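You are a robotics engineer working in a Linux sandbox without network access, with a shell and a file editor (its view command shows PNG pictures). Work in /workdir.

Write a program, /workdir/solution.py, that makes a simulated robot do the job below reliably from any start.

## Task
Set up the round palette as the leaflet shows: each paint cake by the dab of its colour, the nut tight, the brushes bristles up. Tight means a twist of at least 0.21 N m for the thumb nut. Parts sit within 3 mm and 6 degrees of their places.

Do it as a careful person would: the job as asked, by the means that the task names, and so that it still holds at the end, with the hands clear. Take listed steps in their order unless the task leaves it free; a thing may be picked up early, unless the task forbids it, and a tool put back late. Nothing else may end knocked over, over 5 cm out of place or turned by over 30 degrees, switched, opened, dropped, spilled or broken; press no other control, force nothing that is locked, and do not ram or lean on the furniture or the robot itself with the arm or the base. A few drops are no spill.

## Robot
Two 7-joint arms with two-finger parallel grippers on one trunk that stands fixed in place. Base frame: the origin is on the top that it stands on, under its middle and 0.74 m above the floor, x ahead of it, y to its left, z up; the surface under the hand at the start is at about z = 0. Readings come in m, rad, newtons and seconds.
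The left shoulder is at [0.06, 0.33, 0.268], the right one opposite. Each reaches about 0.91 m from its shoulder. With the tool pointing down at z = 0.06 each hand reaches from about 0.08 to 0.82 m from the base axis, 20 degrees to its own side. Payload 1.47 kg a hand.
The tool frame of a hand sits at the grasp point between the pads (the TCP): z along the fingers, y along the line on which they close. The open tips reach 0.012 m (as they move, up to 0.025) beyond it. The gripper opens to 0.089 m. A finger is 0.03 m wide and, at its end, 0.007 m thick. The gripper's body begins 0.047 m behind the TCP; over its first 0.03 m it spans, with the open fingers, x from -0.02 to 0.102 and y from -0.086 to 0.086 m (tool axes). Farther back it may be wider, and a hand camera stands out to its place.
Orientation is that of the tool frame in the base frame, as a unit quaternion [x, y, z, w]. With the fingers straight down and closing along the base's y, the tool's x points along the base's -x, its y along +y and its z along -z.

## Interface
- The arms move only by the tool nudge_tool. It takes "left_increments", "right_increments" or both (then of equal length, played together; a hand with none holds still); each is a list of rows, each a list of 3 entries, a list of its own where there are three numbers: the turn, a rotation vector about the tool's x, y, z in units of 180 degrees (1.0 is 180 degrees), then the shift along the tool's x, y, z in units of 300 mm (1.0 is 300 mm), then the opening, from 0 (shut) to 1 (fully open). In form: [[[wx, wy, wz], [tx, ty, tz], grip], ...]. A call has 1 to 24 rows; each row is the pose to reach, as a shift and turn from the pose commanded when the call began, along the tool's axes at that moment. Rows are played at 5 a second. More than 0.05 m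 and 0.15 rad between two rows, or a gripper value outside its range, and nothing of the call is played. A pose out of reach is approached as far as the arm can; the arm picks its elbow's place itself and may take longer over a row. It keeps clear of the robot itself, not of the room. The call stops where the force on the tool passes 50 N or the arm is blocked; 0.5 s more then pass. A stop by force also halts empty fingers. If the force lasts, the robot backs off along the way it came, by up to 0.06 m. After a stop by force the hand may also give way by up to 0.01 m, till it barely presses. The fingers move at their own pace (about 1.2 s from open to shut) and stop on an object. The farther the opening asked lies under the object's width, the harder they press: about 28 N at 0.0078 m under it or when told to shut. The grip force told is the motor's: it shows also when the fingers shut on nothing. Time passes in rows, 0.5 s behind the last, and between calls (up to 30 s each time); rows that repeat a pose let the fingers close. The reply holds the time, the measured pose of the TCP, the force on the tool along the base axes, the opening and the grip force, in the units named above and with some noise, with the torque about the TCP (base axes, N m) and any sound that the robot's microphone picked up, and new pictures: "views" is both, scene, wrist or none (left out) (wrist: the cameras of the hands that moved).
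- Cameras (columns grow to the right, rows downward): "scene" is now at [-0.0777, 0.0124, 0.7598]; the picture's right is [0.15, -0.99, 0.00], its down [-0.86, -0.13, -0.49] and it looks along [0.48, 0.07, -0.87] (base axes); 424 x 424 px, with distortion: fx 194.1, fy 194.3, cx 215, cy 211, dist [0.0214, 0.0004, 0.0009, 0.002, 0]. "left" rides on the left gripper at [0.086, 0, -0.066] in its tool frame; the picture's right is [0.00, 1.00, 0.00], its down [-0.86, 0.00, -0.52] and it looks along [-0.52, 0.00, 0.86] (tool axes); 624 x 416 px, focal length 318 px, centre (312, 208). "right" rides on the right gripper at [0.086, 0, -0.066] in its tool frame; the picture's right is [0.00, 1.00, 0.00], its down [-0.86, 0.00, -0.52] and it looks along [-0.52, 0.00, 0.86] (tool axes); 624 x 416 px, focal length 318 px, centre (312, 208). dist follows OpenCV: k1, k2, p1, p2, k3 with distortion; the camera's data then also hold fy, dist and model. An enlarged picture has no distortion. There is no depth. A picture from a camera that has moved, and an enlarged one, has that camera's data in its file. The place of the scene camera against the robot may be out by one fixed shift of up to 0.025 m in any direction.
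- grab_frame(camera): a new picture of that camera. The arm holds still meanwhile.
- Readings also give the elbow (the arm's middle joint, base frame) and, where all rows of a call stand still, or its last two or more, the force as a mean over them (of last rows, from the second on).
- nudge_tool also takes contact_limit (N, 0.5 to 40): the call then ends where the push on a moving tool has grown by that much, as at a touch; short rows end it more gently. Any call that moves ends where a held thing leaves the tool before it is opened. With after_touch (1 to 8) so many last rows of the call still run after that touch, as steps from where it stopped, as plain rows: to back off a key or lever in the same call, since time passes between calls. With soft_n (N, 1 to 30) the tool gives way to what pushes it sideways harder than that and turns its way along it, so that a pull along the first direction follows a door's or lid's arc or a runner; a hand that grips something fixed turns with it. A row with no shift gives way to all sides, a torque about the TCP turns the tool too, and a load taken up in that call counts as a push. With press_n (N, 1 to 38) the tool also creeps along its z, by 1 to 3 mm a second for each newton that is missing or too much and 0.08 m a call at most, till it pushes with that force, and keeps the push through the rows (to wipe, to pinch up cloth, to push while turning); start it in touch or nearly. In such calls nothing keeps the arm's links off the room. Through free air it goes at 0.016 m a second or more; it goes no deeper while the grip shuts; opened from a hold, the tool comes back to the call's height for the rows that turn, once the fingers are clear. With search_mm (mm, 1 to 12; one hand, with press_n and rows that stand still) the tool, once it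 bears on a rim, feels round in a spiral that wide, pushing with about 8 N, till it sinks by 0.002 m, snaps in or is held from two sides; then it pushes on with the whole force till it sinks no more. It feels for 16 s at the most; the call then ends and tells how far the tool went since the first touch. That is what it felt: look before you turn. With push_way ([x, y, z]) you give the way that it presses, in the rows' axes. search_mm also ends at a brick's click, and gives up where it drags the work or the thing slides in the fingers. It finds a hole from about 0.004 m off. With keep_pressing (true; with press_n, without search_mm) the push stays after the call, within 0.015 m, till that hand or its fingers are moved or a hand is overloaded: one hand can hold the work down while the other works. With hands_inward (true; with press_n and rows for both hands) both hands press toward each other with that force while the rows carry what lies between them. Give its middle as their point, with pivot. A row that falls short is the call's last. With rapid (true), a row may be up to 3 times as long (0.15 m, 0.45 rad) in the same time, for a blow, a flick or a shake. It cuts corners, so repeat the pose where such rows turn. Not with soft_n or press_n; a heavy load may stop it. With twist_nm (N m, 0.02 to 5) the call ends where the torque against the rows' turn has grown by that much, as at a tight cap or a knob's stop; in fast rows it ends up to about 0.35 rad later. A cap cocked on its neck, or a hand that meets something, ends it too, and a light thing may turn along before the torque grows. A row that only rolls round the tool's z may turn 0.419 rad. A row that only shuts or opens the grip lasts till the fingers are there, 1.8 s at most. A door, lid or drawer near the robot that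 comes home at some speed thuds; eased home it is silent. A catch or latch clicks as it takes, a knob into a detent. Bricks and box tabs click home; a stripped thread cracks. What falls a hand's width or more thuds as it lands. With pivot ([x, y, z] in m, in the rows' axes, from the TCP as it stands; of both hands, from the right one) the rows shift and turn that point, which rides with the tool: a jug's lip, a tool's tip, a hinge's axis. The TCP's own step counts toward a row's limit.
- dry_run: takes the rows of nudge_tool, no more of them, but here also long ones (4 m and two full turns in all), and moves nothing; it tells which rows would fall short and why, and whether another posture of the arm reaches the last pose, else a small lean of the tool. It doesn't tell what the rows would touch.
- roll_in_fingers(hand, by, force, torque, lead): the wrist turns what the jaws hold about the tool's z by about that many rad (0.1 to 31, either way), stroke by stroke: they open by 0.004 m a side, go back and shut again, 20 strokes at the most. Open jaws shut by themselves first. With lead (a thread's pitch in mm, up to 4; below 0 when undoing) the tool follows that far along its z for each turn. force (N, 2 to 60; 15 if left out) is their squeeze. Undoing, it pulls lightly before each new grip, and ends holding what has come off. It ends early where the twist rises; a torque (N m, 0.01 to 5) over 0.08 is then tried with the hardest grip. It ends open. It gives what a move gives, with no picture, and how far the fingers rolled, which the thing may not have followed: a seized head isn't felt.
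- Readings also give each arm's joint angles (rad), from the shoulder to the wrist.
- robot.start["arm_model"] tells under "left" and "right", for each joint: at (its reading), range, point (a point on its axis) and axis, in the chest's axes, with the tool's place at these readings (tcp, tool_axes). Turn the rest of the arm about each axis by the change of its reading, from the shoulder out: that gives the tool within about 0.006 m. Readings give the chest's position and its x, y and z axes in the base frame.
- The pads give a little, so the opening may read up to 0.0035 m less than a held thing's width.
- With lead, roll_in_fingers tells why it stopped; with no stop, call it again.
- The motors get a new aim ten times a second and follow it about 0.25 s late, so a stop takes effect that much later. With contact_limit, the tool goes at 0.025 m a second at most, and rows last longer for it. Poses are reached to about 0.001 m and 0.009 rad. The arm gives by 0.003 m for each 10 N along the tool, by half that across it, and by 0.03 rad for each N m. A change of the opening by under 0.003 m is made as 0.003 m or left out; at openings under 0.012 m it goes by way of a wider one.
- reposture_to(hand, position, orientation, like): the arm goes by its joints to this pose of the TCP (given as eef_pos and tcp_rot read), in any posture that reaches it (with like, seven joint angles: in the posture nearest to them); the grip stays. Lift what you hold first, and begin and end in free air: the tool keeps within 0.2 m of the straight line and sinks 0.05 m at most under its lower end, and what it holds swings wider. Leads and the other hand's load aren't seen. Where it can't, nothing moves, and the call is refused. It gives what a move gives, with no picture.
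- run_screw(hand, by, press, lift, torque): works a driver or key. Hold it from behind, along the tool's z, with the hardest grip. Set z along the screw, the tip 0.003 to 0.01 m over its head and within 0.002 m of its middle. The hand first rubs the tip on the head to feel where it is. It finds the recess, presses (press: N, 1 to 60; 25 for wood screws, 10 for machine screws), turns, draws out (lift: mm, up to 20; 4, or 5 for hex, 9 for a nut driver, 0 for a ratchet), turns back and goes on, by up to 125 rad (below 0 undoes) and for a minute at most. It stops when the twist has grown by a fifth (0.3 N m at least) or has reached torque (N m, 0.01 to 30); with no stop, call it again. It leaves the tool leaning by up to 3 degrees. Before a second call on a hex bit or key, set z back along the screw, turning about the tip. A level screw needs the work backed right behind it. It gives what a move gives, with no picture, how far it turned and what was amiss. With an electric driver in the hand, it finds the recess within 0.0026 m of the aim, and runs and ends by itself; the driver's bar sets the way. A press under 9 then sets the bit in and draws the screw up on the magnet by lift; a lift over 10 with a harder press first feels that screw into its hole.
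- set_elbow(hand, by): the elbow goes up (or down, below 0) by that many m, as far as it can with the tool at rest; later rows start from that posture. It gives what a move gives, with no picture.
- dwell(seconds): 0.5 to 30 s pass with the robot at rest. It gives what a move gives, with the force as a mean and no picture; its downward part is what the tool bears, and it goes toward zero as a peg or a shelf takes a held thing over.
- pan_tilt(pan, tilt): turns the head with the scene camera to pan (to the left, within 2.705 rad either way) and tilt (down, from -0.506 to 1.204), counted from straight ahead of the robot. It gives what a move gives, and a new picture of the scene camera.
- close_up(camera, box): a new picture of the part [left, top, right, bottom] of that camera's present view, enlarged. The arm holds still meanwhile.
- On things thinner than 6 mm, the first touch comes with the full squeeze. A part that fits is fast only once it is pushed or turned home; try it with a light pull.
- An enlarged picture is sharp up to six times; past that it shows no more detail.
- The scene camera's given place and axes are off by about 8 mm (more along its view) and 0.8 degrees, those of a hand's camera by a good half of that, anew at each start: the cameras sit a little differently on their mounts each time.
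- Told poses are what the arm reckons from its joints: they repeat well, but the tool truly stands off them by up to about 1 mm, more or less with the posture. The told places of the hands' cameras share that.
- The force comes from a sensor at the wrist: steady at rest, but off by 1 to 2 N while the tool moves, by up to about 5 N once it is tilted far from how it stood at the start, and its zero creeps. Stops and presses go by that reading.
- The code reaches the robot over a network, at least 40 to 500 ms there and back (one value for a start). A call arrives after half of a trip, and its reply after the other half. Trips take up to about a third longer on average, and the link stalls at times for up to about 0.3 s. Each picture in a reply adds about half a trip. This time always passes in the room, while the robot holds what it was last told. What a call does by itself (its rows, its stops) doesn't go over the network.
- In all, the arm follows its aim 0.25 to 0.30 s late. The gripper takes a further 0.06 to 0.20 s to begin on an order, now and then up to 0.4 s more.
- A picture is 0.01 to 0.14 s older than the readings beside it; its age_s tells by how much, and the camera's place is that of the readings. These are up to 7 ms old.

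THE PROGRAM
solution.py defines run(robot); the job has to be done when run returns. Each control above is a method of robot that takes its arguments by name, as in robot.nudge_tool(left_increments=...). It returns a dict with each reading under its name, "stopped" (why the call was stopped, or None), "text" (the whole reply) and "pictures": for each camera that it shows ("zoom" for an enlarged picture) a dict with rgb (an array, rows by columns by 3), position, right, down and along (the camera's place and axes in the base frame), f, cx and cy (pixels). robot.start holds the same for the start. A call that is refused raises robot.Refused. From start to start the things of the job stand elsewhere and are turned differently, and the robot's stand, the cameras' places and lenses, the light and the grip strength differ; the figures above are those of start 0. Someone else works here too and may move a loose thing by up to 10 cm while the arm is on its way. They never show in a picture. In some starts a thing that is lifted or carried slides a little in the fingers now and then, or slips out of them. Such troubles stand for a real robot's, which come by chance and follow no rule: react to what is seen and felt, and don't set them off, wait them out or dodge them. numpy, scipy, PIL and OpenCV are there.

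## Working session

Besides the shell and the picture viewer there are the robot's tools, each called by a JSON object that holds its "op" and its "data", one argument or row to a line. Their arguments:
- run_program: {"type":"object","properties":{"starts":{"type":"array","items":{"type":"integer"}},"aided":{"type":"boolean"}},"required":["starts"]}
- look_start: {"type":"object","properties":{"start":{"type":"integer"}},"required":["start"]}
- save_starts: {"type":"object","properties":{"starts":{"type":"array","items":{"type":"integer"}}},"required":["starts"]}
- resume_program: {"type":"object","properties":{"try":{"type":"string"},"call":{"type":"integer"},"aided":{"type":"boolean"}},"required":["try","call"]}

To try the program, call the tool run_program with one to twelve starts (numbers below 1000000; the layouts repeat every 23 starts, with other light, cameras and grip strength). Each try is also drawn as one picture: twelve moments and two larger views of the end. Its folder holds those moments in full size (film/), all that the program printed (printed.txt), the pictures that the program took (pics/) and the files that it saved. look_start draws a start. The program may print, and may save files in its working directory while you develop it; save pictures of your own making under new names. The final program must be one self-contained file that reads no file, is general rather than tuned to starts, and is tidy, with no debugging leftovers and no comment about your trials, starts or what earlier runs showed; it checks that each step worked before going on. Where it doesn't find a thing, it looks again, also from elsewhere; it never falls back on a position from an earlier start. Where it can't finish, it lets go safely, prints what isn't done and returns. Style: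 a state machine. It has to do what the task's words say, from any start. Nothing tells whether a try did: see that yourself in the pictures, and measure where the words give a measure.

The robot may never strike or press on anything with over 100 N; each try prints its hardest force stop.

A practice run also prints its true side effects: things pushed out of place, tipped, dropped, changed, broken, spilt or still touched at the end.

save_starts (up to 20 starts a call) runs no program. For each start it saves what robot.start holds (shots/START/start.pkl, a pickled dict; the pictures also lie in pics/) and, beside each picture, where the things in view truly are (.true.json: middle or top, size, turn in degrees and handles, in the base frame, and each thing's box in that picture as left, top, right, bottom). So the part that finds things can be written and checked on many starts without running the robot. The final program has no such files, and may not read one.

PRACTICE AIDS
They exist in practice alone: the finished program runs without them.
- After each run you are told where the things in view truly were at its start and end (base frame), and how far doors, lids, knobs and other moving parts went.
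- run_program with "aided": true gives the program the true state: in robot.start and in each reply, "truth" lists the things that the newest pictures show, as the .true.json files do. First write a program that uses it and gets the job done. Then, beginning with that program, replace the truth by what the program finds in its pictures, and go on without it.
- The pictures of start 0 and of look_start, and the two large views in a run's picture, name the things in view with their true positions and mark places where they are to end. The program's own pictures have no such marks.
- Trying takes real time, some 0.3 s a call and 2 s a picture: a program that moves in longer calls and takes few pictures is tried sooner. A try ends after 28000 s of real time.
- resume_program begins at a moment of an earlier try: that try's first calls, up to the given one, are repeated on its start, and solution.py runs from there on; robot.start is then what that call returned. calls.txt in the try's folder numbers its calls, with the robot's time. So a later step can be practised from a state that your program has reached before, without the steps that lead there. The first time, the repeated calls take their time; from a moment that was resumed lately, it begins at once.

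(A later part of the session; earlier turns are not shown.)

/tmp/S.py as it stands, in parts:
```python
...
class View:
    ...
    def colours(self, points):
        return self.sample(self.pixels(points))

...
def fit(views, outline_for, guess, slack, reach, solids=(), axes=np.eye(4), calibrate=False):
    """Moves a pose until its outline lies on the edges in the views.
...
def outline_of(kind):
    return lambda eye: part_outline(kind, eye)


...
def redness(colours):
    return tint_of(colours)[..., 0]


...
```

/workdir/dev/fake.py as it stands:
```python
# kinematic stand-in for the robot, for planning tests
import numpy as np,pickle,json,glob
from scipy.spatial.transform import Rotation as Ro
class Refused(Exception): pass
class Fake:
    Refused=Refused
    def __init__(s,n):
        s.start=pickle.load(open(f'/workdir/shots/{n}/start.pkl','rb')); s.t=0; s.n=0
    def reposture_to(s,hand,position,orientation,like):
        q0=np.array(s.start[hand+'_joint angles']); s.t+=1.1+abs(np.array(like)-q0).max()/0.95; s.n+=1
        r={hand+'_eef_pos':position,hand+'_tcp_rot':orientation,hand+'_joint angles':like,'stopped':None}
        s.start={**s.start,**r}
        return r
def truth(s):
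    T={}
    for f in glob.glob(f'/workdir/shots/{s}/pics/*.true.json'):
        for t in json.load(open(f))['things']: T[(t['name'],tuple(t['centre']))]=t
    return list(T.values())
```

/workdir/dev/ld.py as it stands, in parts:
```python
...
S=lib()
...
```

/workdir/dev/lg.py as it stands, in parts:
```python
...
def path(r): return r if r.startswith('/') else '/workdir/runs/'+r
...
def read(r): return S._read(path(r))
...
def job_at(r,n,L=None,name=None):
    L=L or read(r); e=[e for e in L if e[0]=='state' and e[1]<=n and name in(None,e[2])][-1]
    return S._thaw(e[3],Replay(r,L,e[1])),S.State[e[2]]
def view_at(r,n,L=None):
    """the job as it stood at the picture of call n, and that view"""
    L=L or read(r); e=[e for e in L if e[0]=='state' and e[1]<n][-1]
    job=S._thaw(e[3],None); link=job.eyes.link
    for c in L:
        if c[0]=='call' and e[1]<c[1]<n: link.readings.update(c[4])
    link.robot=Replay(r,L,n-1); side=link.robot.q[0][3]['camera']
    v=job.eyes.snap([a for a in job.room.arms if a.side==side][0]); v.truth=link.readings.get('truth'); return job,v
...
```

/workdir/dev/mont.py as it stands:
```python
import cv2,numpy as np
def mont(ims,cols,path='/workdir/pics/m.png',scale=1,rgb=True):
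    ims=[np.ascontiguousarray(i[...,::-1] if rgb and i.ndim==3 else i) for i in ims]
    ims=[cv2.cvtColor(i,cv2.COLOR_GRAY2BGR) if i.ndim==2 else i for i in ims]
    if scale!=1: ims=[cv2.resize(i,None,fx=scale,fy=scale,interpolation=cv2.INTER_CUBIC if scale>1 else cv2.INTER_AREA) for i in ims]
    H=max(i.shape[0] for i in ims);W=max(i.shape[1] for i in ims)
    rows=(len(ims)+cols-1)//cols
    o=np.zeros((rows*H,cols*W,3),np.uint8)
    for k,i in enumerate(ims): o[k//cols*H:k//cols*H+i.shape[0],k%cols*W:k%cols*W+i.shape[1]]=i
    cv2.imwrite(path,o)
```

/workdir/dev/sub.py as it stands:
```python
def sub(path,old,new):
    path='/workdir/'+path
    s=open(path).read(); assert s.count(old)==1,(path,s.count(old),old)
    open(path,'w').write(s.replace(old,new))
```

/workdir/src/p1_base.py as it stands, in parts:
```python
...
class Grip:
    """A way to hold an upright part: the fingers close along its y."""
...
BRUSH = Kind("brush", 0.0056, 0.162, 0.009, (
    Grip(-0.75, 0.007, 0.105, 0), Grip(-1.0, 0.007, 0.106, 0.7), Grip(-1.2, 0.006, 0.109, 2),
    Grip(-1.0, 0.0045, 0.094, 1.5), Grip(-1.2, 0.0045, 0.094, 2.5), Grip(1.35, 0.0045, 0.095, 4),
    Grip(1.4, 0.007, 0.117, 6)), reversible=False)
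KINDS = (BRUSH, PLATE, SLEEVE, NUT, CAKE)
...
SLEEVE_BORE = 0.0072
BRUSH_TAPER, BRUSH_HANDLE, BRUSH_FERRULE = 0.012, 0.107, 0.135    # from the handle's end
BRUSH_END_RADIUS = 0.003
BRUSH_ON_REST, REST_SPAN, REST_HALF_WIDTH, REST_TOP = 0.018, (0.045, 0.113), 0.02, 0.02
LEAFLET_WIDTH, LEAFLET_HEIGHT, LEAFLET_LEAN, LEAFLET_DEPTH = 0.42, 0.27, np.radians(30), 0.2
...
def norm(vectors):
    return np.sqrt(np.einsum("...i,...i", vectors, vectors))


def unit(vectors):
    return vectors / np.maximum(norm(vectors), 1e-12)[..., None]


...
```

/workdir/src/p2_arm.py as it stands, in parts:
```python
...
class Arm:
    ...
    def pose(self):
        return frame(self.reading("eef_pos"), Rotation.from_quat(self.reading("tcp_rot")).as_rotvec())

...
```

```bash
cd /workdir; cat src/p9_job.py; cat dev/hook.py dev/exp.py dev/lg.py dev/build.sh dev/sub.py; cat dev/opt.txt
```

```text
# ---------------------------------------------------------------------------------------------
# The job
# ---------------------------------------------------------------------------------------------

SURVEY_SPOTS = ((0.32, 0.0), (0.55, 0.1), (0.12, 0.1), (0.3, 0.38), (0.55, 0.5), (0.2, 0.68))
SLIM_OPENING = 0.012
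NEARBY = 0.14               # how far from its last place a part is looked for first
GUARD_N, INSERT_N = 5, 8
PATIENCE = 16               # setbacks in a row, after which the job is given up


class State(Enum):
    SURVEY = auto()
    CHOOSE = auto()
    SEARCH = auto()
    APPROACH = auto()
    GRASP = auto()
    CARRY = auto()
    ALIGN = auto()
    INSERT = auto()
    TIGHTEN = auto()
    RELEASE = auto()
    VERIFY = auto()
    SET_DOWN = auto()
    RECOVER = auto()
    REVIEW = auto()
    FINISH = auto()
    DONE = auto()


class Job:
    """The state machine. Each state is the method of its name, which returns the next state."""

    def __init__(self, robot):
        link = Link(robot)
        self.room = Room([Arm(link, side) for side in ("left", "right")])
        self.eyes = Eyes(link, self.room)
        self.slots = leaflet_slots()
        self.room.parts = [Part(slot.kind, slot.colour) for slot in self.slots if not slot.screwed]
        self.arm = self.room.arms[0]    # the arm at work
        self.slot = self.part = self.grip = None
        self.surveyed = False
        self.setbacks = 0               # since the last part went in
        self.misses = 0                 # of those, since the part was gripped

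    def run(self):
        state = State.SURVEY
        while state is not State.DONE:
            state = self.step(state)

    def step(self, state):
        try:
            return getattr(self, state.name.lower())()
        except Setback as setback:
            print(f"{state.name.lower()}: {setback}")
            self.setbacks += 1
            self.misses += 1
            return State.RECOVER if self.setbacks < PATIENCE else State.FINISH

    # -- helpers ------------------------------------------------------------------------------

    def tool_for(self, pose):
        """The tool pose, nearest to the present one, that has the part at pose."""
        arm = self.arm
        return matched(self.part.kind, pose, arm.aim @ arm.hold) @ inverse(arm.hold)

    def over_seat(self, height):
        return self.tool_for(self.room.dish @ self.slot.pose @ frame(height * UP))

    def gap_to_seat(self):
        return (self.arm.pose @ self.arm.hold)[2, 3] - self.slot.pose[2, 3]

    def move(self, goal, **options):
        """A straight move that nothing should stop."""
        stopped = self.arm.glide(goal, **options)
        if stopped:
            raise Setback(f"the {self.arm.side} hand was stopped: {stopped}")

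    def sight_part(self):
        """Looks at the part under the open hand. Returns the tool pose that grips it."""
        part, expected = self.part, self.part.pose[:3, 3]
        self.eyes.notice([self.eyes.snap(self.arm)], NEARBY, expected)
        if not part.merit or norm(part.pose[:3, 3] - expected) > 0.015:
            raise Setback(f"the {part} is not where it was")
        return self.tool_for(part.pose)

    def line_up_with_holes(self, view):
        """Lays the brush's slot through its holes in the two plates, as these sit now."""
        hole = PLATE_HOLES[norm(PLATE_HOLES[:, :2] - self.slot.pose[:2, 3]).argmin()]
        lower, upper = (slot for slot in self.slots if slot.kind is PLATE)
        seat = self.eyes.seat_of([view], upper.part, upper)
        if seat is not None:
            upper.part.seat = seat
        bottom, top = (apply(slot.part.seat, hole[None])[0] for slot in (lower, upper))
        axis = unit(top - bottom)
        self.slot.pose = aligned(frame(bottom + axis * (BRUSH.height - PLATE.height) / 2), axis)

    def check_load(self):
        if not self.arm.is_gripping():
            raise Setback(f"the {self.part} has left the fingers")

    def let_go(self):
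        """Opens the fingers just enough; the part stays where it is."""
        arm, part = self.arm, self.part
        part.pose = arm.pose @ arm.hold
        arm.set_opening(2 * part.kind.radius + RELEASE_PLAY)
        arm.load = None

    def sweep(self, arm):
        """Views of that arm's side of the table, one by one."""
        self.arm = arm
        for x, y in SURVEY_SPOTS:
            try:
                yield self.eyes.look_at(arm, np.array([x, y * arm.outward, 0]), 0.48)
            except NoWay:
                continue

    # -- states -------------------------------------------------------------------------------

    def survey(self):
        """Charts the table, calibrates both cameras on the dish and finds the parts."""
        room, eyes = self.room, self.eyes
        arms = sorted(room.arms, key=lambda arm: arm.outward * arm.pose[1, 3])
        views = {}
        for arm in arms:
            arm.set_opening(SLIM_OPENING)
        for arm in arms:
            views[arm] = list(self.sweep(arm))
            eyes.calibrate(views[arm])
        far = sum(views.values(), [])
        points, _, bare = chart_mat(far, room.dish[:3, 3] * [1, 0, 0])
        room.fixtures = backdrop(points, bare, room.dish)
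        room.mat = cv2.convexHull(points[bare][:, :2].astype(np.float32))
        for self.arm in reversed(arms):
            near = []
            for distance, pitch in ((0.24, LOOKING_DOWN), (0.22, 0.15), (0.26, 0.9), (0.22, -0.15)):
                near.append(eyes.look_at(self.arm, room.dish[:3, 3] + DISH_FLOOR * UP, distance, pitch, near))
            eyes.calibrate(near + views[self.arm])
        eyes.notice(far, 0.4)
        room.clutter = []
        room.clutter = clutter(*chart_mat(far, room.dish[:3, 3] * [1, 0, 0]), room.solids())
        self.surveyed = True
        return State.CHOOSE

    def choose(self):
        """Takes up the leaflet's next step."""
        self.slot = next((slot for slot in self.slots if slot.part is None), None)
        if self.slot is None:
            return State.REVIEW
        if self.slot.screwed:
            self.part = self.slots[self.slots.index(self.slot) - 1].part
            return State.TIGHTEN
        fitting = [part for part in self.room.loose()
                   if part.kind is self.slot.kind and part.colour == self.slot.colour]
        self.part = min(fitting, key=lambda part: (part.merit > 0, part.attempts))
        return State.APPROACH if self.part.merit else State.SEARCH

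    def search(self):
        """Looks for the part round its last place, then all over the table."""
        room, eyes, part = self.room, self.eyes, self.part
        if part.pose is not None:
            spot, views = part.pose[:3, 3] * [1, 1, 0], []
            self.arm = min(room.arms, key=lambda arm: norm(arm.shoulder - spot))
            for distance, pitch in ((0.3, LOOKING_DOWN), (0.3, 0.15)):
                views.append(eyes.look_at(self.arm, spot, distance, pitch, views))
                eyes.notice(views[-1:], 2 * NEARBY, spot)
                if part.merit:
                    return State.APPROACH
        for arm in (self.arm, room.other(self.arm)):
            for view in self.sweep(arm):
                eyes.notice([view], 0.4)
                if part.merit:
                    return State.APPROACH
        raise Setback(f"the {part} is not to be found")

    def approach(self):
        """Brings an open hand over the part and looks whether it is still there."""
        room, part = self.room, self.part
        part.attempts += 1
        self.arm, self.grip, picks = choose_grip(room, part, self.slot, self.arm)
        room.make_way_for(self.arm)
        self.arm.set_opening(2 * part.kind.radius + FINGER_PLAY)
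        room.travel_by_any(self.arm, picks)
        self.arm.hold = hold_for(part.kind, self.grip)
        self.move(moved(self.sight_part(), min(lift_for(part.kind, part.pose), 0.05) * UP))
        return State.GRASP

    def grasp(self):
        """Goes down to the part, grips it and lifts it."""
        arm, part = self.arm, self.part
        goal = self.sight_part()
        self.room.shun(arm, goal)
        if self.room.finger_room(goal[None], arm.opening, part)[0] < 0.001:
            raise Setback(f"there is no room for the fingers at the {part}")
        lift = lift_for(part.kind, part.pose)
        if norm(goal[:2, 3] - arm.aim[:2, 3]) > 0.001:
            self.move(moved(goal, (arm.aim[2, 3] - goal[2, 3]) * UP))
        self.move(goal, contact_limit=GUARD_N)
        arm.set_opening(2 * part.kind.radius - SQUEEZE)
        if not arm.is_gripping() or arm.opening > 2 * part.kind.radius + 0.003:
            raise Setback(f"the fingers have not got the {part}")
        arm.load, self.misses = part, 0
        self.move(moved(goal, lift * UP), stride=0.02)
        self.check_load()
        return State.CARRY

    def carry(self):
        """Takes the part over its slot. A hand with a brush cannot see the dish from there."""
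        arm, part = self.arm, self.part
        if part.kind is BRUSH or self.misses:
            view = self.eyes.view_dish(arm)
            self.eyes.measure_hold(view)
            if part.kind is BRUSH:
                self.line_up_with_holes(view)
        self.room.travel_by_any(arm, place_ways(self.room, arm, part, arm.hold, self.slot))
        self.check_load()
        return State.ALIGN

    def align(self):
        """Measures the part in the fingers against the dish, from high up and from just above."""
        arm, eyes, kind = self.arm, self.eyes, self.part.kind
        side_view = eyes.view_from_aside(arm) if kind is BRUSH else None
        view = eyes.snap(arm)
        eyes.measure_hold(view, side_view)
        if not eyes.follow_dish(side_view or view) and not self.misses:
            raise Setback("the dish is not where it was")
        if not self.room.descents(arm, self.over_seat(0)[None], self.slot.rise,
                                  2 * kind.radius + RELEASE_PLAY, self.part):
            raise Setback(f"as the {self.part} sits in the fingers, they have no room")
        self.move(self.over_seat(self.slot.mouth + 0.012), stride=0.02)
        if kind is not BRUSH:
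            view = eyes.snap(arm)
            eyes.measure_hold(view)
            eyes.follow_dish(view)
        return State.INSERT

    def insert(self):
        """Lowers the part until it touches; if that is too early, presses and feels for the hole."""
        arm, kind = self.arm, self.part.kind
        self.move(self.over_seat(self.slot.mouth + 0.005), stride=0.01, contact_limit=INSERT_N)
        arm.glide(self.over_seat(-0.006), stride=0.01, contact_limit=INSERT_N)
        for options in ({}, {}) if kind is BRUSH else ({}, {}, {"search_mm": 4}, {}):
            if self.gap_to_seat() > kind.drop and arm.is_gripping():
                arm.press_down(INSERT_N, **options)
        self.check_load()
        if not -0.004 < self.gap_to_seat() <= kind.drop:
            self.room.shun(arm, self.over_seat(0))
            raise Setback(f"the {self.part} stopped {self.gap_to_seat() * 1000:.1f} mm over its seat")
        return State.RELEASE

    def tighten(self):
        """Grips the nut from straight above and screws it down until it takes the twist."""
        room, arm, nut = self.room, self.arm, self.part
        arm.hold = hold_for(NUT, NUT.grips[0])
        arm.set_opening(2 * NUT.radius + RELEASE_PLAY)
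        room.travel_by_any(arm, place_ways(room, arm, nut, arm.hold, self.slot))
        if not self.eyes.follow_dish(self.eyes.snap(arm)):
            raise Setback("the dish is not where it was")
        gap = nut.pose[2, 3] - self.slot.pose[2, 3]
        for _ in range(6):
            self.move(self.over_seat(max(gap, 0)), contact_limit=GUARD_N)
            stopped = arm.roll(20, force=15, torque=TIGHTENING_NM, lead=THREAD_PITCH_MM)["stopped"]
            gap = self.gap_to_seat()
            if stopped and "torque" in stopped:
                return State.RELEASE
        raise Setback("the nut does not get tight")

    def release(self):
        self.let_go()
        self.part.pose = self.room.dish @ self.slot.pose
        self.move(self.over_seat(self.slot.rise), stride=0.02)
        return State.VERIFY

    def verify(self):
        """Looks whether the part sits in its slot, from a second side if need be."""
        eyes, part, slot = self.eyes, self.part, self.slot
        views = [] if part.kind is BRUSH else [eyes.snap(self.arm)]
        seat = eyes.seat_of(views, part, slot) if views and eyes.follow_dish(views[0]) else None
        while seat is None and len(views) < 3:
            views.append(eyes.view_dish(self.arm, 0.15, views))
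            seat = eyes.seat_of(views[-1:], part, slot)
        if seat is None:
            part.merit = 0.0
            raise Setback(f"the {part} does not sit in its place")
        part.seat, slot.part = seat, part
        self.room.place_dish(self.room.dish)
        self.room.shunned, self.setbacks = [], 0
        return State.CHOOSE

    def set_down(self):
        raise Setback("cannot set down")

    def recover(self):
        """Takes stock after a setback and gets the hand into free air."""
        arm = self.arm
        if arm.load and not arm.is_gripping():
            arm.load.merit = 0.0
            self.let_go()
        elif self.part and not arm.load:
            arm.set_opening(max(arm.opening, 2 * self.part.kind.radius) + RELEASE_PLAY)
        arm.rise(max(CRUISE - arm.lowest(), 0.02), stride=0.02)
        if not self.surveyed:
            return State.SURVEY
        if arm.load:
            return State.CARRY if self.misses < 4 else State.SET_DOWN
        return State.CHOOSE

    def review(self):
        return State.FINISH

    def finish(self):
        """Takes the hands clear and tells what is not done."""
        try:
            self.room.park(self.arm)
        except Setback as setback:
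            print(setback)
        missing = [str(slot) for slot in self.slots if slot.part is None]
        print("not in place: " + ", ".join(missing) if missing else "the palette is set up")
        return State.DONE


def run(robot):
    Job(robot).run()


# ---- development hooks (not part of the final program)
import pickle as _pk, time as _tm, os as _os
_OPT = dict(resume=None, stop_after=None)
try: _OPT.update(eval(open('/workdir/dev/opt.txt').read()))
except FileNotFoundError: pass
class _Rec:
    def __init__(s, robot):
        s.r = robot; s.start = robot.start; s.Refused = robot.Refused; s.n = 0; s.f = open('log.pkl', 'wb'); s.t = robot.start.get('time_s', 0)
        s.put('start', s.slim(robot.start))
    def slim(s, r):
        r = dict(r)
        if r.get('pictures'): r['pictures'] = {k: {**v, 'rgb': None} for k, v in r['pictures'].items()}
        return r
    def put(s, *a): _pk.dump(a, s.f); s.f.flush()
    def __getattr__(s, name):
        def call(**kw):
            s.n += 1
            try: r = getattr(s.r, name)(**kw)
            except s.r.Refused as e:
                s.put('refused', s.n, name, kw, str(e)); raise
            s.t = r.get('time_s', s.t)
            s.put('call', s.n, name, kw, s.slim(r)); return r
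        return call
def _freeze(job):
    link = job.eyes.link; robot = link.robot; pics = link.readings.pop('pictures', None); link.robot = None
    class P(_pk.Pickler):
        def persistent_id(s, o):
            if isinstance(o, Kind): return ('kind', KINDS.index(o))
            if isinstance(o, Solid) and o in UNSURVEYED: return ('uns', UNSURVEYED.index(o))
            if isinstance(o, type) and globals().get(o.__name__) is o and o.__module__ == __name__: return ('cls', o.__name__)
    import io; b = io.BytesIO(); P(b).dump(job); link.robot = robot
    return b.getvalue()
def _thaw(data, robot):
    import io
    class U(_pk.Unpickler):
        def persistent_load(s, p): return KINDS[p[1]] if p[0] == 'kind' else UNSURVEYED[p[1]] if p[0] == 'uns' else globals()[p[1]]
    job = U(io.BytesIO(data)).load(); job.eyes.link.robot = robot
    return job
def _read(path):
    out = []
    with open(path + '/log.pkl', 'rb') as f:
        try:
            while True: out.append(_pk.load(f))
        except EOFError: return out
def run(robot):
    rec = _Rec(robot); state = State.SURVEY
    if _OPT['resume']:
        path, n = _OPT['resume']
        e = [e for e in _read(path) if e[0] == 'state' and e[1] == n][0]
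        job = _thaw(e[3], rec); state = State[e[2]]; rec.n = n
    else: job = Job(rec)
    t0 = _tm.time()
    while state is not State.DONE:
        rec.put('state', rec.n, state.name, _freeze(job), str(job.slot), rec.t, _tm.time() - t0)
        if _OPT['stop_after'] is not None and sum(s.part is not None for s in job.slots) >= _OPT['stop_after'] and job.surveyed: break
        if job.setbacks >= _OPT.get('setbacks', 5): print('DEV STOP'); break
        state = job.step(state)
    print('calls', rec.n, 'sim', round(rec.t), 'real', round(_tm.time() - t0), 'cpu', round(_tm.process_time()))

def run(robot):
    rec = _Rec(robot)
    e = [e for e in _read('/workdir/runs/016_start3') if e[0] == 'state' and e[1] == 120][0]
    job = _thaw(e[3], rec); arm = job.arm; mm = lambda v: np.round(np.array(v) * 1000, 1).tolist()
    def dish():
        r = rec.grab_frame(camera=arm.side); return [t['centre'][:2] for t in r['truth'] if 'dish' in t['name']]
    def tell(tag, r):
        print('   ', tag, mm((arm.pose @ arm.hold)[:3, 3] - seat[:3, 3]), 'tilt', np.degrees(lean(arm.pose @ arm.hold)).round(1), 'F', arm.reading('wrist_force'), 't', rec.t, str(r)[:60])
    seat = job.room.dish @ job.slot.pose; base = job.over_seat(0)
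    print(dish())
    for off in ((0.0, 0), (0.001, 0), (-0.0014, 0.0025), (-0.004, 0)):
        for mode in 'ABC':
            print(off, mode)
            g = moved(base, (*off, 0))
            arm.glide(moved(g, 0.012 * UP))
            if mode == 'B':
                tell('soft', arm.glide(moved(g, -0.002 * UP), stride=0.004, contact_limit=8, soft_n=1.5))
            else:
                tell('glide', arm.glide(moved(g, -0.002 * UP), stride=0.01, contact_limit=8))
                opt = dict(soft_n=1.5) if mode == 'C' else {}
                r = arm._play(np.stack([arm.aim] * 2), press_n=6, push_way=(-arm.aim[2, :3]).tolist(), **opt); arm.aim = arm.pose
                tell('press', r)
            arm.aim = arm.pose
            arm.rise(0.015)
            print('   ', dish())
# log tools: python3 dev/lg.py RUN [from [to]]
import sys; sys.path[:0]=['/workdir/dev']
from ld import *
import re
exec(open('/workdir/dev/hook.py').read().split('def run(robot)')[0],S.__dict__)
def path(r): return r if r.startswith('/') else '/workdir/runs/'+r
import functools
@functools.cache
def read(r): return S._read(path(r))
import functools
@functools.cache
def picfiles(r):
    ns=[e[1] for e in read(r) if e[0]=='call' and e[2]=='grab_frame']
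    fs=sorted(glob.glob(path(r)+'/pics/*.png'),key=lambda f:int(f.split('/')[-1].split('_')[0]))
    return dict(zip(ns,fs[len(fs)-len(ns):]))
def withpics(r,n,rep):
    rep=dict(rep)
    if rep.get('pictures'):
        rep['pictures']={k:{**v,'rgb':cv2.imread(picfiles(r)[n])[...,::-1]} for k,v in rep['pictures'].items()}
    return rep
class Replay:
    class Refused(Exception): pass
    def __init__(s,r,L,n):
        s.r=r; s.q=[e for e in L if e[0] in('call','refused') and e[1]>n]; s.start=L[0][1]
    def __getattr__(s,name):
        def call(**kw):
            e=s.q.pop(0); assert e[2]==name,(e[1],e[2],name)
            s.n=e[1]
            if e[0]=='refused': raise s.Refused(e[4])
            return withpics(s.r,e[1],e[4])
        return call
def job_at(r,n,L=None,name=None):
    L=L or read(r); e=[e for e in L if e[0]=='state' and e[1]<=n and name in(None,e[2])][-1]
    return S._thaw(e[3],Replay(r,L,e[1])),S.State[e[2]]
def view_at(r,n,L=None):
    """the job as it stood at the picture of call n, and that view"""
    L=L or read(r); e=[e for e in L if e[0]=='state' and e[1]<n][-1]
    job=S._thaw(e[3],None); link=job.eyes.link
    for c in L:
        if c[0]=='call' and e[1]<c[1]<n: link.readings.update(c[4])
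    link.robot=Replay(r,L,n-1); side=link.robot.q[0][3]['camera']
    v=job.eyes.snap([a for a in job.room.arms if a.side==side][0]); v.truth=link.readings.get('truth'); return job,v
def show(r,a=0,b=10**9):
    for e in read(r):
        if e[0]=='start' or not a<=e[1]<=b: continue
        if e[0]=='state': print(f'-- {e[2]} {e[4]} t={e[5]:.0f}')
        elif e[0]=='refused': print(e[1],e[2],'REFUSED',e[4][:150])
        else:
            kw,rep=e[3],e[4]; h=kw.get('hand') or kw.get('camera') or ('left' if 'left_increments' in kw else 'right')
            if e[2]=='grab_frame': print(e[1],'pic',h); continue
            rows=kw.get(h+'_increments'); o={k:(np.round(v,3).tolist()) for k,v in kw.items() if k not in('hand','position','orientation','like',h+'_increments')}
            print(e[1],e[2][:5],h[0],f'{len(rows)}r g{rows[-1][2]*88.8:.1f}' if rows else '',o or '',np.round(np.array(rep[h+'_eef_pos'])*1000,1).tolist(),'F',rep[h+'_wrist_force'],'w',rep[h+'_width'],rep[h+'_gripper_force'],re.sub(r'\(.*?hand\)','',rep['stopped'] or '')[:70])
def overlay(v,items,crop=None,scale=1):
    im=np.clip(v.image,0,255).astype(np.uint8)
    x0,y0,x1,y1=crop or (0,0,*v.size); im=cv2.resize(im[y0:y1,x0:x1],None,fx=scale,fy=scale,interpolation=cv2.INTER_CUBIC)
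    for outline,pose,solids in items:
        t=S.trace(v,outline,pose,0,solids)
        if t:
            for p,s,e in zip(v.pixels(S.apply(pose,t.points)),t.sharp,abs(t.misfit(pose))):
                q=(p-[x0,y0]+.5)*scale-.5; cv2.circle(im,tuple(map(int,q.round())),1,(0,255,0) if s and e<1.2 else (255,0,0) if s else (0,0,255),-1)
    return im
if __name__=='__main__': show(sys.argv[1],*map(int,sys.argv[2:]))
#!/bin/bash
# concatenates the parts (and optional extra files) into solution.py
cd /workdir; cat src/p*.py "$@" > solution.py
def sub(path,old,new):
    path='/workdir/'+path
    s=open(path).read(); assert s.count(old)==1,(path,s.count(old),old)
    open(path,'w').write(s.replace(old,new))
dict(setbacks=4)
```

View /workdir/start0/pics/000_scene.png

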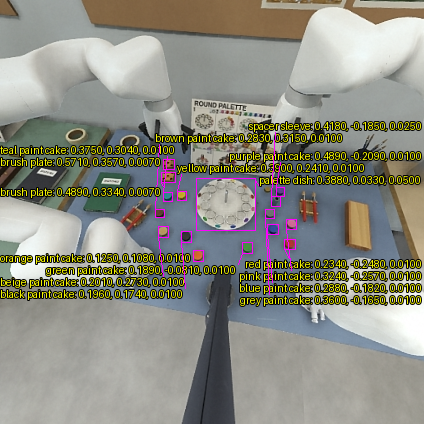

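```bash
cd /workdir; cat dev/ld.py dev/bias.py; ls runs | tail -30; ls pics | head -50
```

```text
import sys,pickle,glob,types,numpy as np,cv2,importlib.util
sys.path[:0]=['/workdir/dev']
from mont import mont
import fake
np.set_printoptions(precision=4,suppress=True,linewidth=220)
def lib():
    m=types.ModuleType('S'); sys.modules['S']=m
    src=''.join(open(f).read() for f in sorted(glob.glob('/workdir/src/p*.py')))
    open('/tmp/S.py','w').write(src); exec(compile(src,'/tmp/S.py','exec'),m.__dict__); return m
S=lib()
def mkview(e,arm):
    arm.pose=e['tool']; t=e['told']
    v=S.View(arm,dict(position=t[:3,3],right=t[:3,0],down=t[:3,1],along=t[:3,2],f=e['focal'],cx=e['centre'][0]+.5,cy=e['centre'][1]+.5,rgb=e['rgb']),e['blockers'][34:])
    v.rgb=e['rgb']; v.name=e['name']; v.truth=e.get('truth'); v.e=e; return v
class A:
    def __init__(s,side): s.side=side; s.camera_error=np.eye(4); s.load=None; s.opening=0.012; s.mat_tint=None
def load(path):
    L=pickle.load(open(path+'/log.pkl','rb')); arms={h:A(h) for h in('left','right')}
    return [mkview(e,arms[e['side']]) for e in L if 'rgb' in e],arms
def survey(n): return load(glob.glob(f'/workdir/runs/01[12]_start{n}')[0])
def truth(vs):
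    T={}
    for v in vs:
        for t in v.truth or []: T[(t['name'],tuple(t['centre']))]=t
    return list(T.values())
def calibrated(n):
    vs,arms=survey(n); R=[S.find_dish(v) for v in vs]
    for side,arm in arms.items():
        V=[v for v,r in zip(vs,R) if r is not None and v.arm is arm]; g=[r for v,r in zip(vs,R) if r is not None and v.arm is arm][0]
        f=S.fit(V,S.dish_outline,g,S.ON_A_LEVEL,0.012,calibrate=True); f=S.fit(V,S.dish_outline,f.pose,S.ON_A_LEVEL,0.003,calibrate=True)
    return vs,arms,f.pose
def draw(v,outline_for,pose,half=None,scale=3,solids=()):
    t=S.trace(v,outline_for,pose,0,solids); c=v.pixels(pose[:3,3]); 
    if t is None: return np.zeros((10,10,3),np.uint8)
    px=v.pixels(S.apply(pose,t.points)); half=half or int(abs(px-c).max()+8)
    M=np.array([[scale,0,-(c[0]-half)*scale],[0,scale,-(c[1]-half)*scale]],float)
    im=np.clip(cv2.warpAffine(v.image,M,(int(2*half*scale),)*2,flags=cv2.INTER_CUBIC),0,255).astype(np.uint8)
    m=abs(t.misfit(pose))
    for p,s,e in zip(px,t.sharp,m):
        q=(M@[*p,1]).round().astype(int); cv2.circle(im,tuple(map(int,q)),1,(0,255,0) if s and e<1 else (255,0,0) if s else (0,0,255),-1)
    return im
# in-hand fit error along the camera's axes, per kind
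import sys; sys.path[:0]=['/workdir/dev']
from lg import *
import dataclasses
def samples(runs,kind):
    out=[]
    for r in runs:
        L=read(r)
        for e in L:
            if e[0]=='state' and e[2]=='ALIGN' and kind.name in e[4] and not (kind is S.BRUSH and 'plate' in e[4]):
                for c in L:
                    if c[0]=='call' and c[2]=='grab_frame' and e[1]<c[1]<=e[1]+3:
                        job,v=view_at(r,c[1])
                        if v.arm.load: out.append((r,c[1],job,v))
    return out
def errors(smp,kind):
    E=[]
    for r,n,job,v in smp:
        arm=v.arm; arm.hold=S.hold_for(kind,job.grip); nom=arm.hold
        try: job.eyes.measure_hold(v)
        except S.Setback: E.append([np.nan]*7); continue
        est=v.tool@arm.hold; name={'brush':'class brush'}.get(str(job.part),str(job.part))
        c=[t for t in v.truth or [] if t['name']==name]
        t=min(c,key=lambda t:np.linalg.norm(t['centre']-est[:3,3]))['centre'] if c else est[:3,3]*np.nan
        E.append([*((est[:3,3]-t)@v.pose[:3,:3]*1000),*((arm.hold[:3,3]-nom[:3,3])@S.CAMERA_MOUNT[:3,:3]*1000),np.degrees(S.lean(est))%180])
    return np.array(E)
011_start10
011_start4
012_start1
012_start11
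012_start2
012_start3
012_start5
012_start6
012_start7
012_start8
012_start9
013_start0
013_start1
013_start3
014_start3
015_start0
015_start1
015_start2
015_start3
016_start0
016_start1
016_start3
016_start5
017_start3
018_start2
018_start4
018_start6
018_start7
018_start8
018_start9
m.png
m2.png
```

View /workdir/pics/m.png

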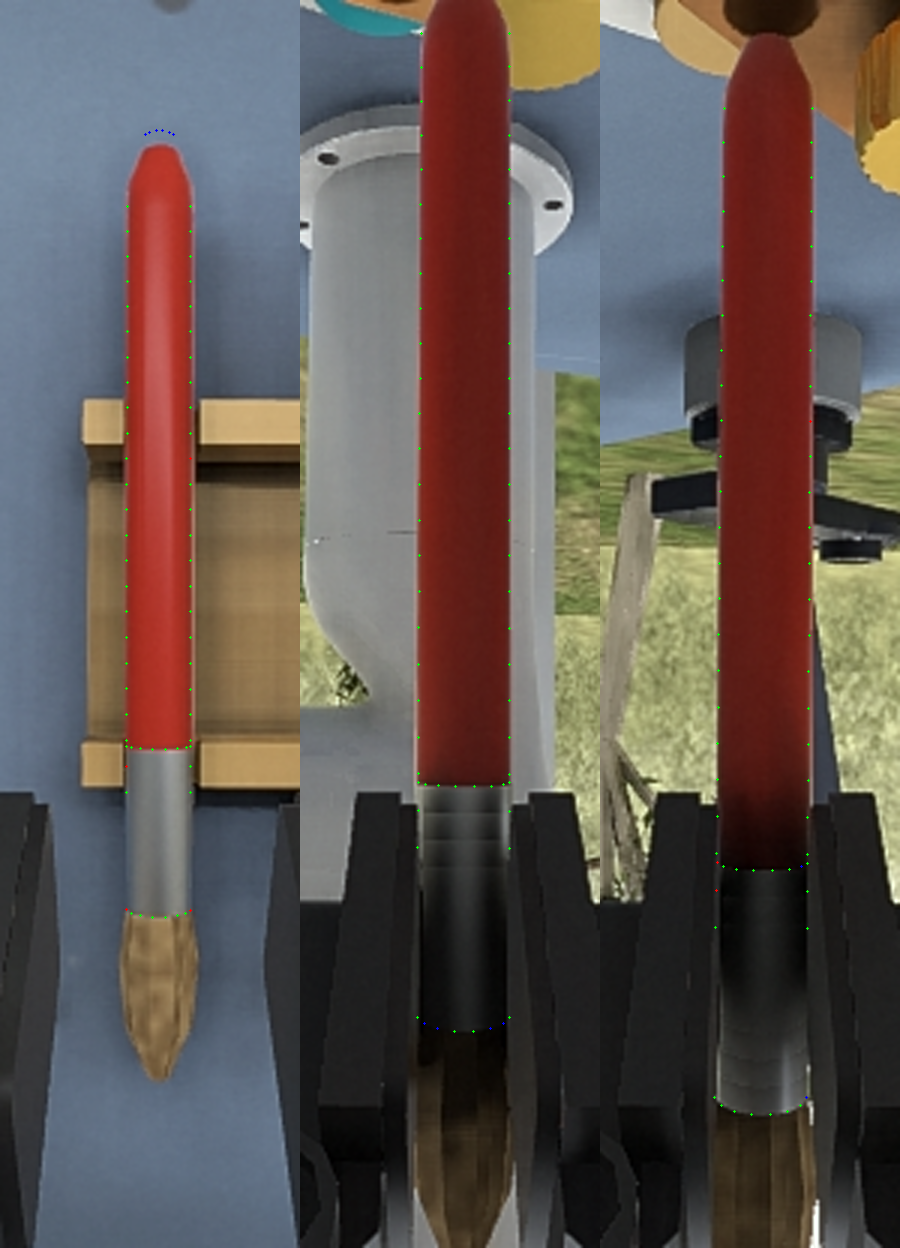

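```bash
cd /workdir; cat > /tmp/a.py <<'E'
import sys; sys.path[:0]=['/workdir/dev']
from lg import *
r='018_start4'
L=read(r)
for e in L:
    if e[0]=='state' and e[4]=='brush': print(e[1],e[2])
seen=set()
for e in L:
    if e[0]=='call' and e[4].get('truth'):
        for t in e[4]['truth']:
            if t['name']=='class brush' and str(t) not in seen and len(seen)<8: seen.add(str(t)); print(e[1],{k:v for k,v in t.items()})
E
python3 /tmp/a.py
```

```text
345 APPROACH
349 GRASP
353 CARRY
356 ALIGN
359 INSERT
369 RECOVER
370 CARRY
373 ALIGN
376 INSERT
414 RELEASE
416 VERIFY
422 RECOVER
424 CHOOSE
424 SEARCH
454 RECOVER
456 CHOOSE
456 SEARCH
487 RECOVER
19 {'name': 'class brush', 'centre': [0.299, 0.138, 0.018], 'size': [0.012, 0.012, 0.162], 'yaw': -83.0, 'tilt': 90, 'foot_top_z': [0.011, 0.025]}
19 {'name': 'class brush', 'centre': [0.304, 0.093, 0.018], 'size': [0.012, 0.012, 0.162], 'yaw': -83.0, 'tilt': 90, 'foot_top_z': [0.011, 0.025]}
465 {'name': 'class brush', 'centre': [0.308, -0.214, 0.029], 'size': [0.012, 0.012, 0.162], 'yaw': 43.0, 'tilt': 81, 'foot_top_z': [0.009, 0.049]}
```

```bash
cd /workdir; cat > /tmp/a.py <<'E'
import sys; sys.path[:0]=['/workdir/dev']
from lg import *
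for r in ['018_start4','018_start2','018_start6','018_start8','018_start9','016_start0','016_start1','016_start3','016_start5']:
    L=read(r)
    T=[t for e in L if e[0]=='call' and e[1]<60 for t in e[4].get('truth') or [] if t['name']=='class brush']
    T={tuple(t['centre']):t for t in T}
    if not T: continue
    ch=[e for e in L if e[0]=='state' and e[2]=='CHOOSE'][0][1]
    job,_=job_at(r,ch,L)
    n=0
    for c in L:
        if c[0]=='call' and c[2]=='grab_frame' and c[1]>ch and c[1]<352 and n<12:
            pic=list(c[4]['pictures'].values())[0]
            for cen,t in T.items():
                d=np.array(cen)-pic['position']; z=d@pic['along']
                if z>0.05 and np.linalg.norm(d)<0.24 and abs(d@pic['right'])/z<0.6 and abs(d@pic['down'])/z<0.3:
                    j,v=view_at(r,c[1],L)
                    p=min([p for p in job.room.parts if p.kind is S.BRUSH],key=lambda p:np.linalg.norm(p.pose[:3,3]-cen))
                    f=S.fit([v],S.outline_of(S.BRUSH),p.pose,S.ON_A_LEVEL,0.003)
                    if f.shown<0.9: continue
                    # lacquer profile along the axis
                    ax=f.pose[:3,2]; s=np.arange(-0.09,-0.06,0.0002)
                    red=S.redness(v.colours(f.pose[:3,3]+np.outer(s,ax)))
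                    end=s[np.argmax(red>0.45)]
                    print(r,c[1],'along err',round((f.pose[:3,3]-cen)@ax*1000,1),'sup',round(f.support,2),'end at',round((end+0.081)*1000,1),'cos',round(S.unit(v.eye-(f.pose[:3,3]-ax*0.081))@ax,2)); n+=1
E
python3 /tmp/a.py
```

```text
018_start4 348 along err -2.3 sup 0.87 end at 1.4 cos 0.37
018_start4 348 along err -2.3 sup 0.86 end at 1.4 cos 0.38
018_start4 350 along err -2.2 sup 0.87 end at 1.0 cos 0.46
018_start4 350 along err -2.2 sup 0.87 end at 1.0 cos 0.48
016_start3 240 along err -1.4 sup 0.93 end at 2.0 cos 0.16
```

```bash
cd /workdir; cat > /tmp/e.py <<'E'
import sys; sys.path[:0]=['/workdir/dev']
from sub import sub
sub('src/p1_base.py','0.012, 0.107, 0.135 ','0.012, 0.105, 0.133 ')
sub('src/p1_base.py','(0.045, 0.113)','(0.043, 0.111)')
sub('src/p1_base.py','''    Grip(-0.75, 0.007, 0.105, 0), Grip(-1.0, 0.007, 0.106, 0.7), Grip(-1.2, 0.006, 0.109, 2),
    Grip(-1.0, 0.0045, 0.094, 1.5), Grip(-1.2, 0.0045, 0.094, 2.5), Grip(1.35, 0.0045, 0.095, 4),
    Grip(1.4, 0.007, 0.117, 6))''','''    Grip(-0.75, 0.007, 0.103, 0), Grip(-1.0, 0.007, 0.104, 0.7), Grip(-1.2, 0.006, 0.107, 2),
    Grip(-1.0, 0.0045, 0.092, 1.5), Grip(-1.2, 0.0045, 0.092, 2.5), Grip(1.35, 0.0045, 0.093, 4),
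    Grip(1.4, 0.007, 0.115, 6))''')
E
python3 /tmp/e.py; python3 /tmp/a.py; bash dev/build.sh dev/hook.py; python3 -m py_compile solution.py; cp -r src /tmp/src_bak_019
```

```text
018_start4 348 along err -5.1 sup 0.74 end at 4.2 cos 0.38
018_start4 348 along err -0.2 sup 0.96 end at -0.6 cos 0.37
018_start4 350 along err -0.2 sup 0.94 end at -1.0 cos 0.46
018_start4 350 along err -0.2 sup 0.96 end at -1.0 cos 0.47
016_start3 240 along err 0.7 sup 1.0 end at 0.0 cos 0.15
```

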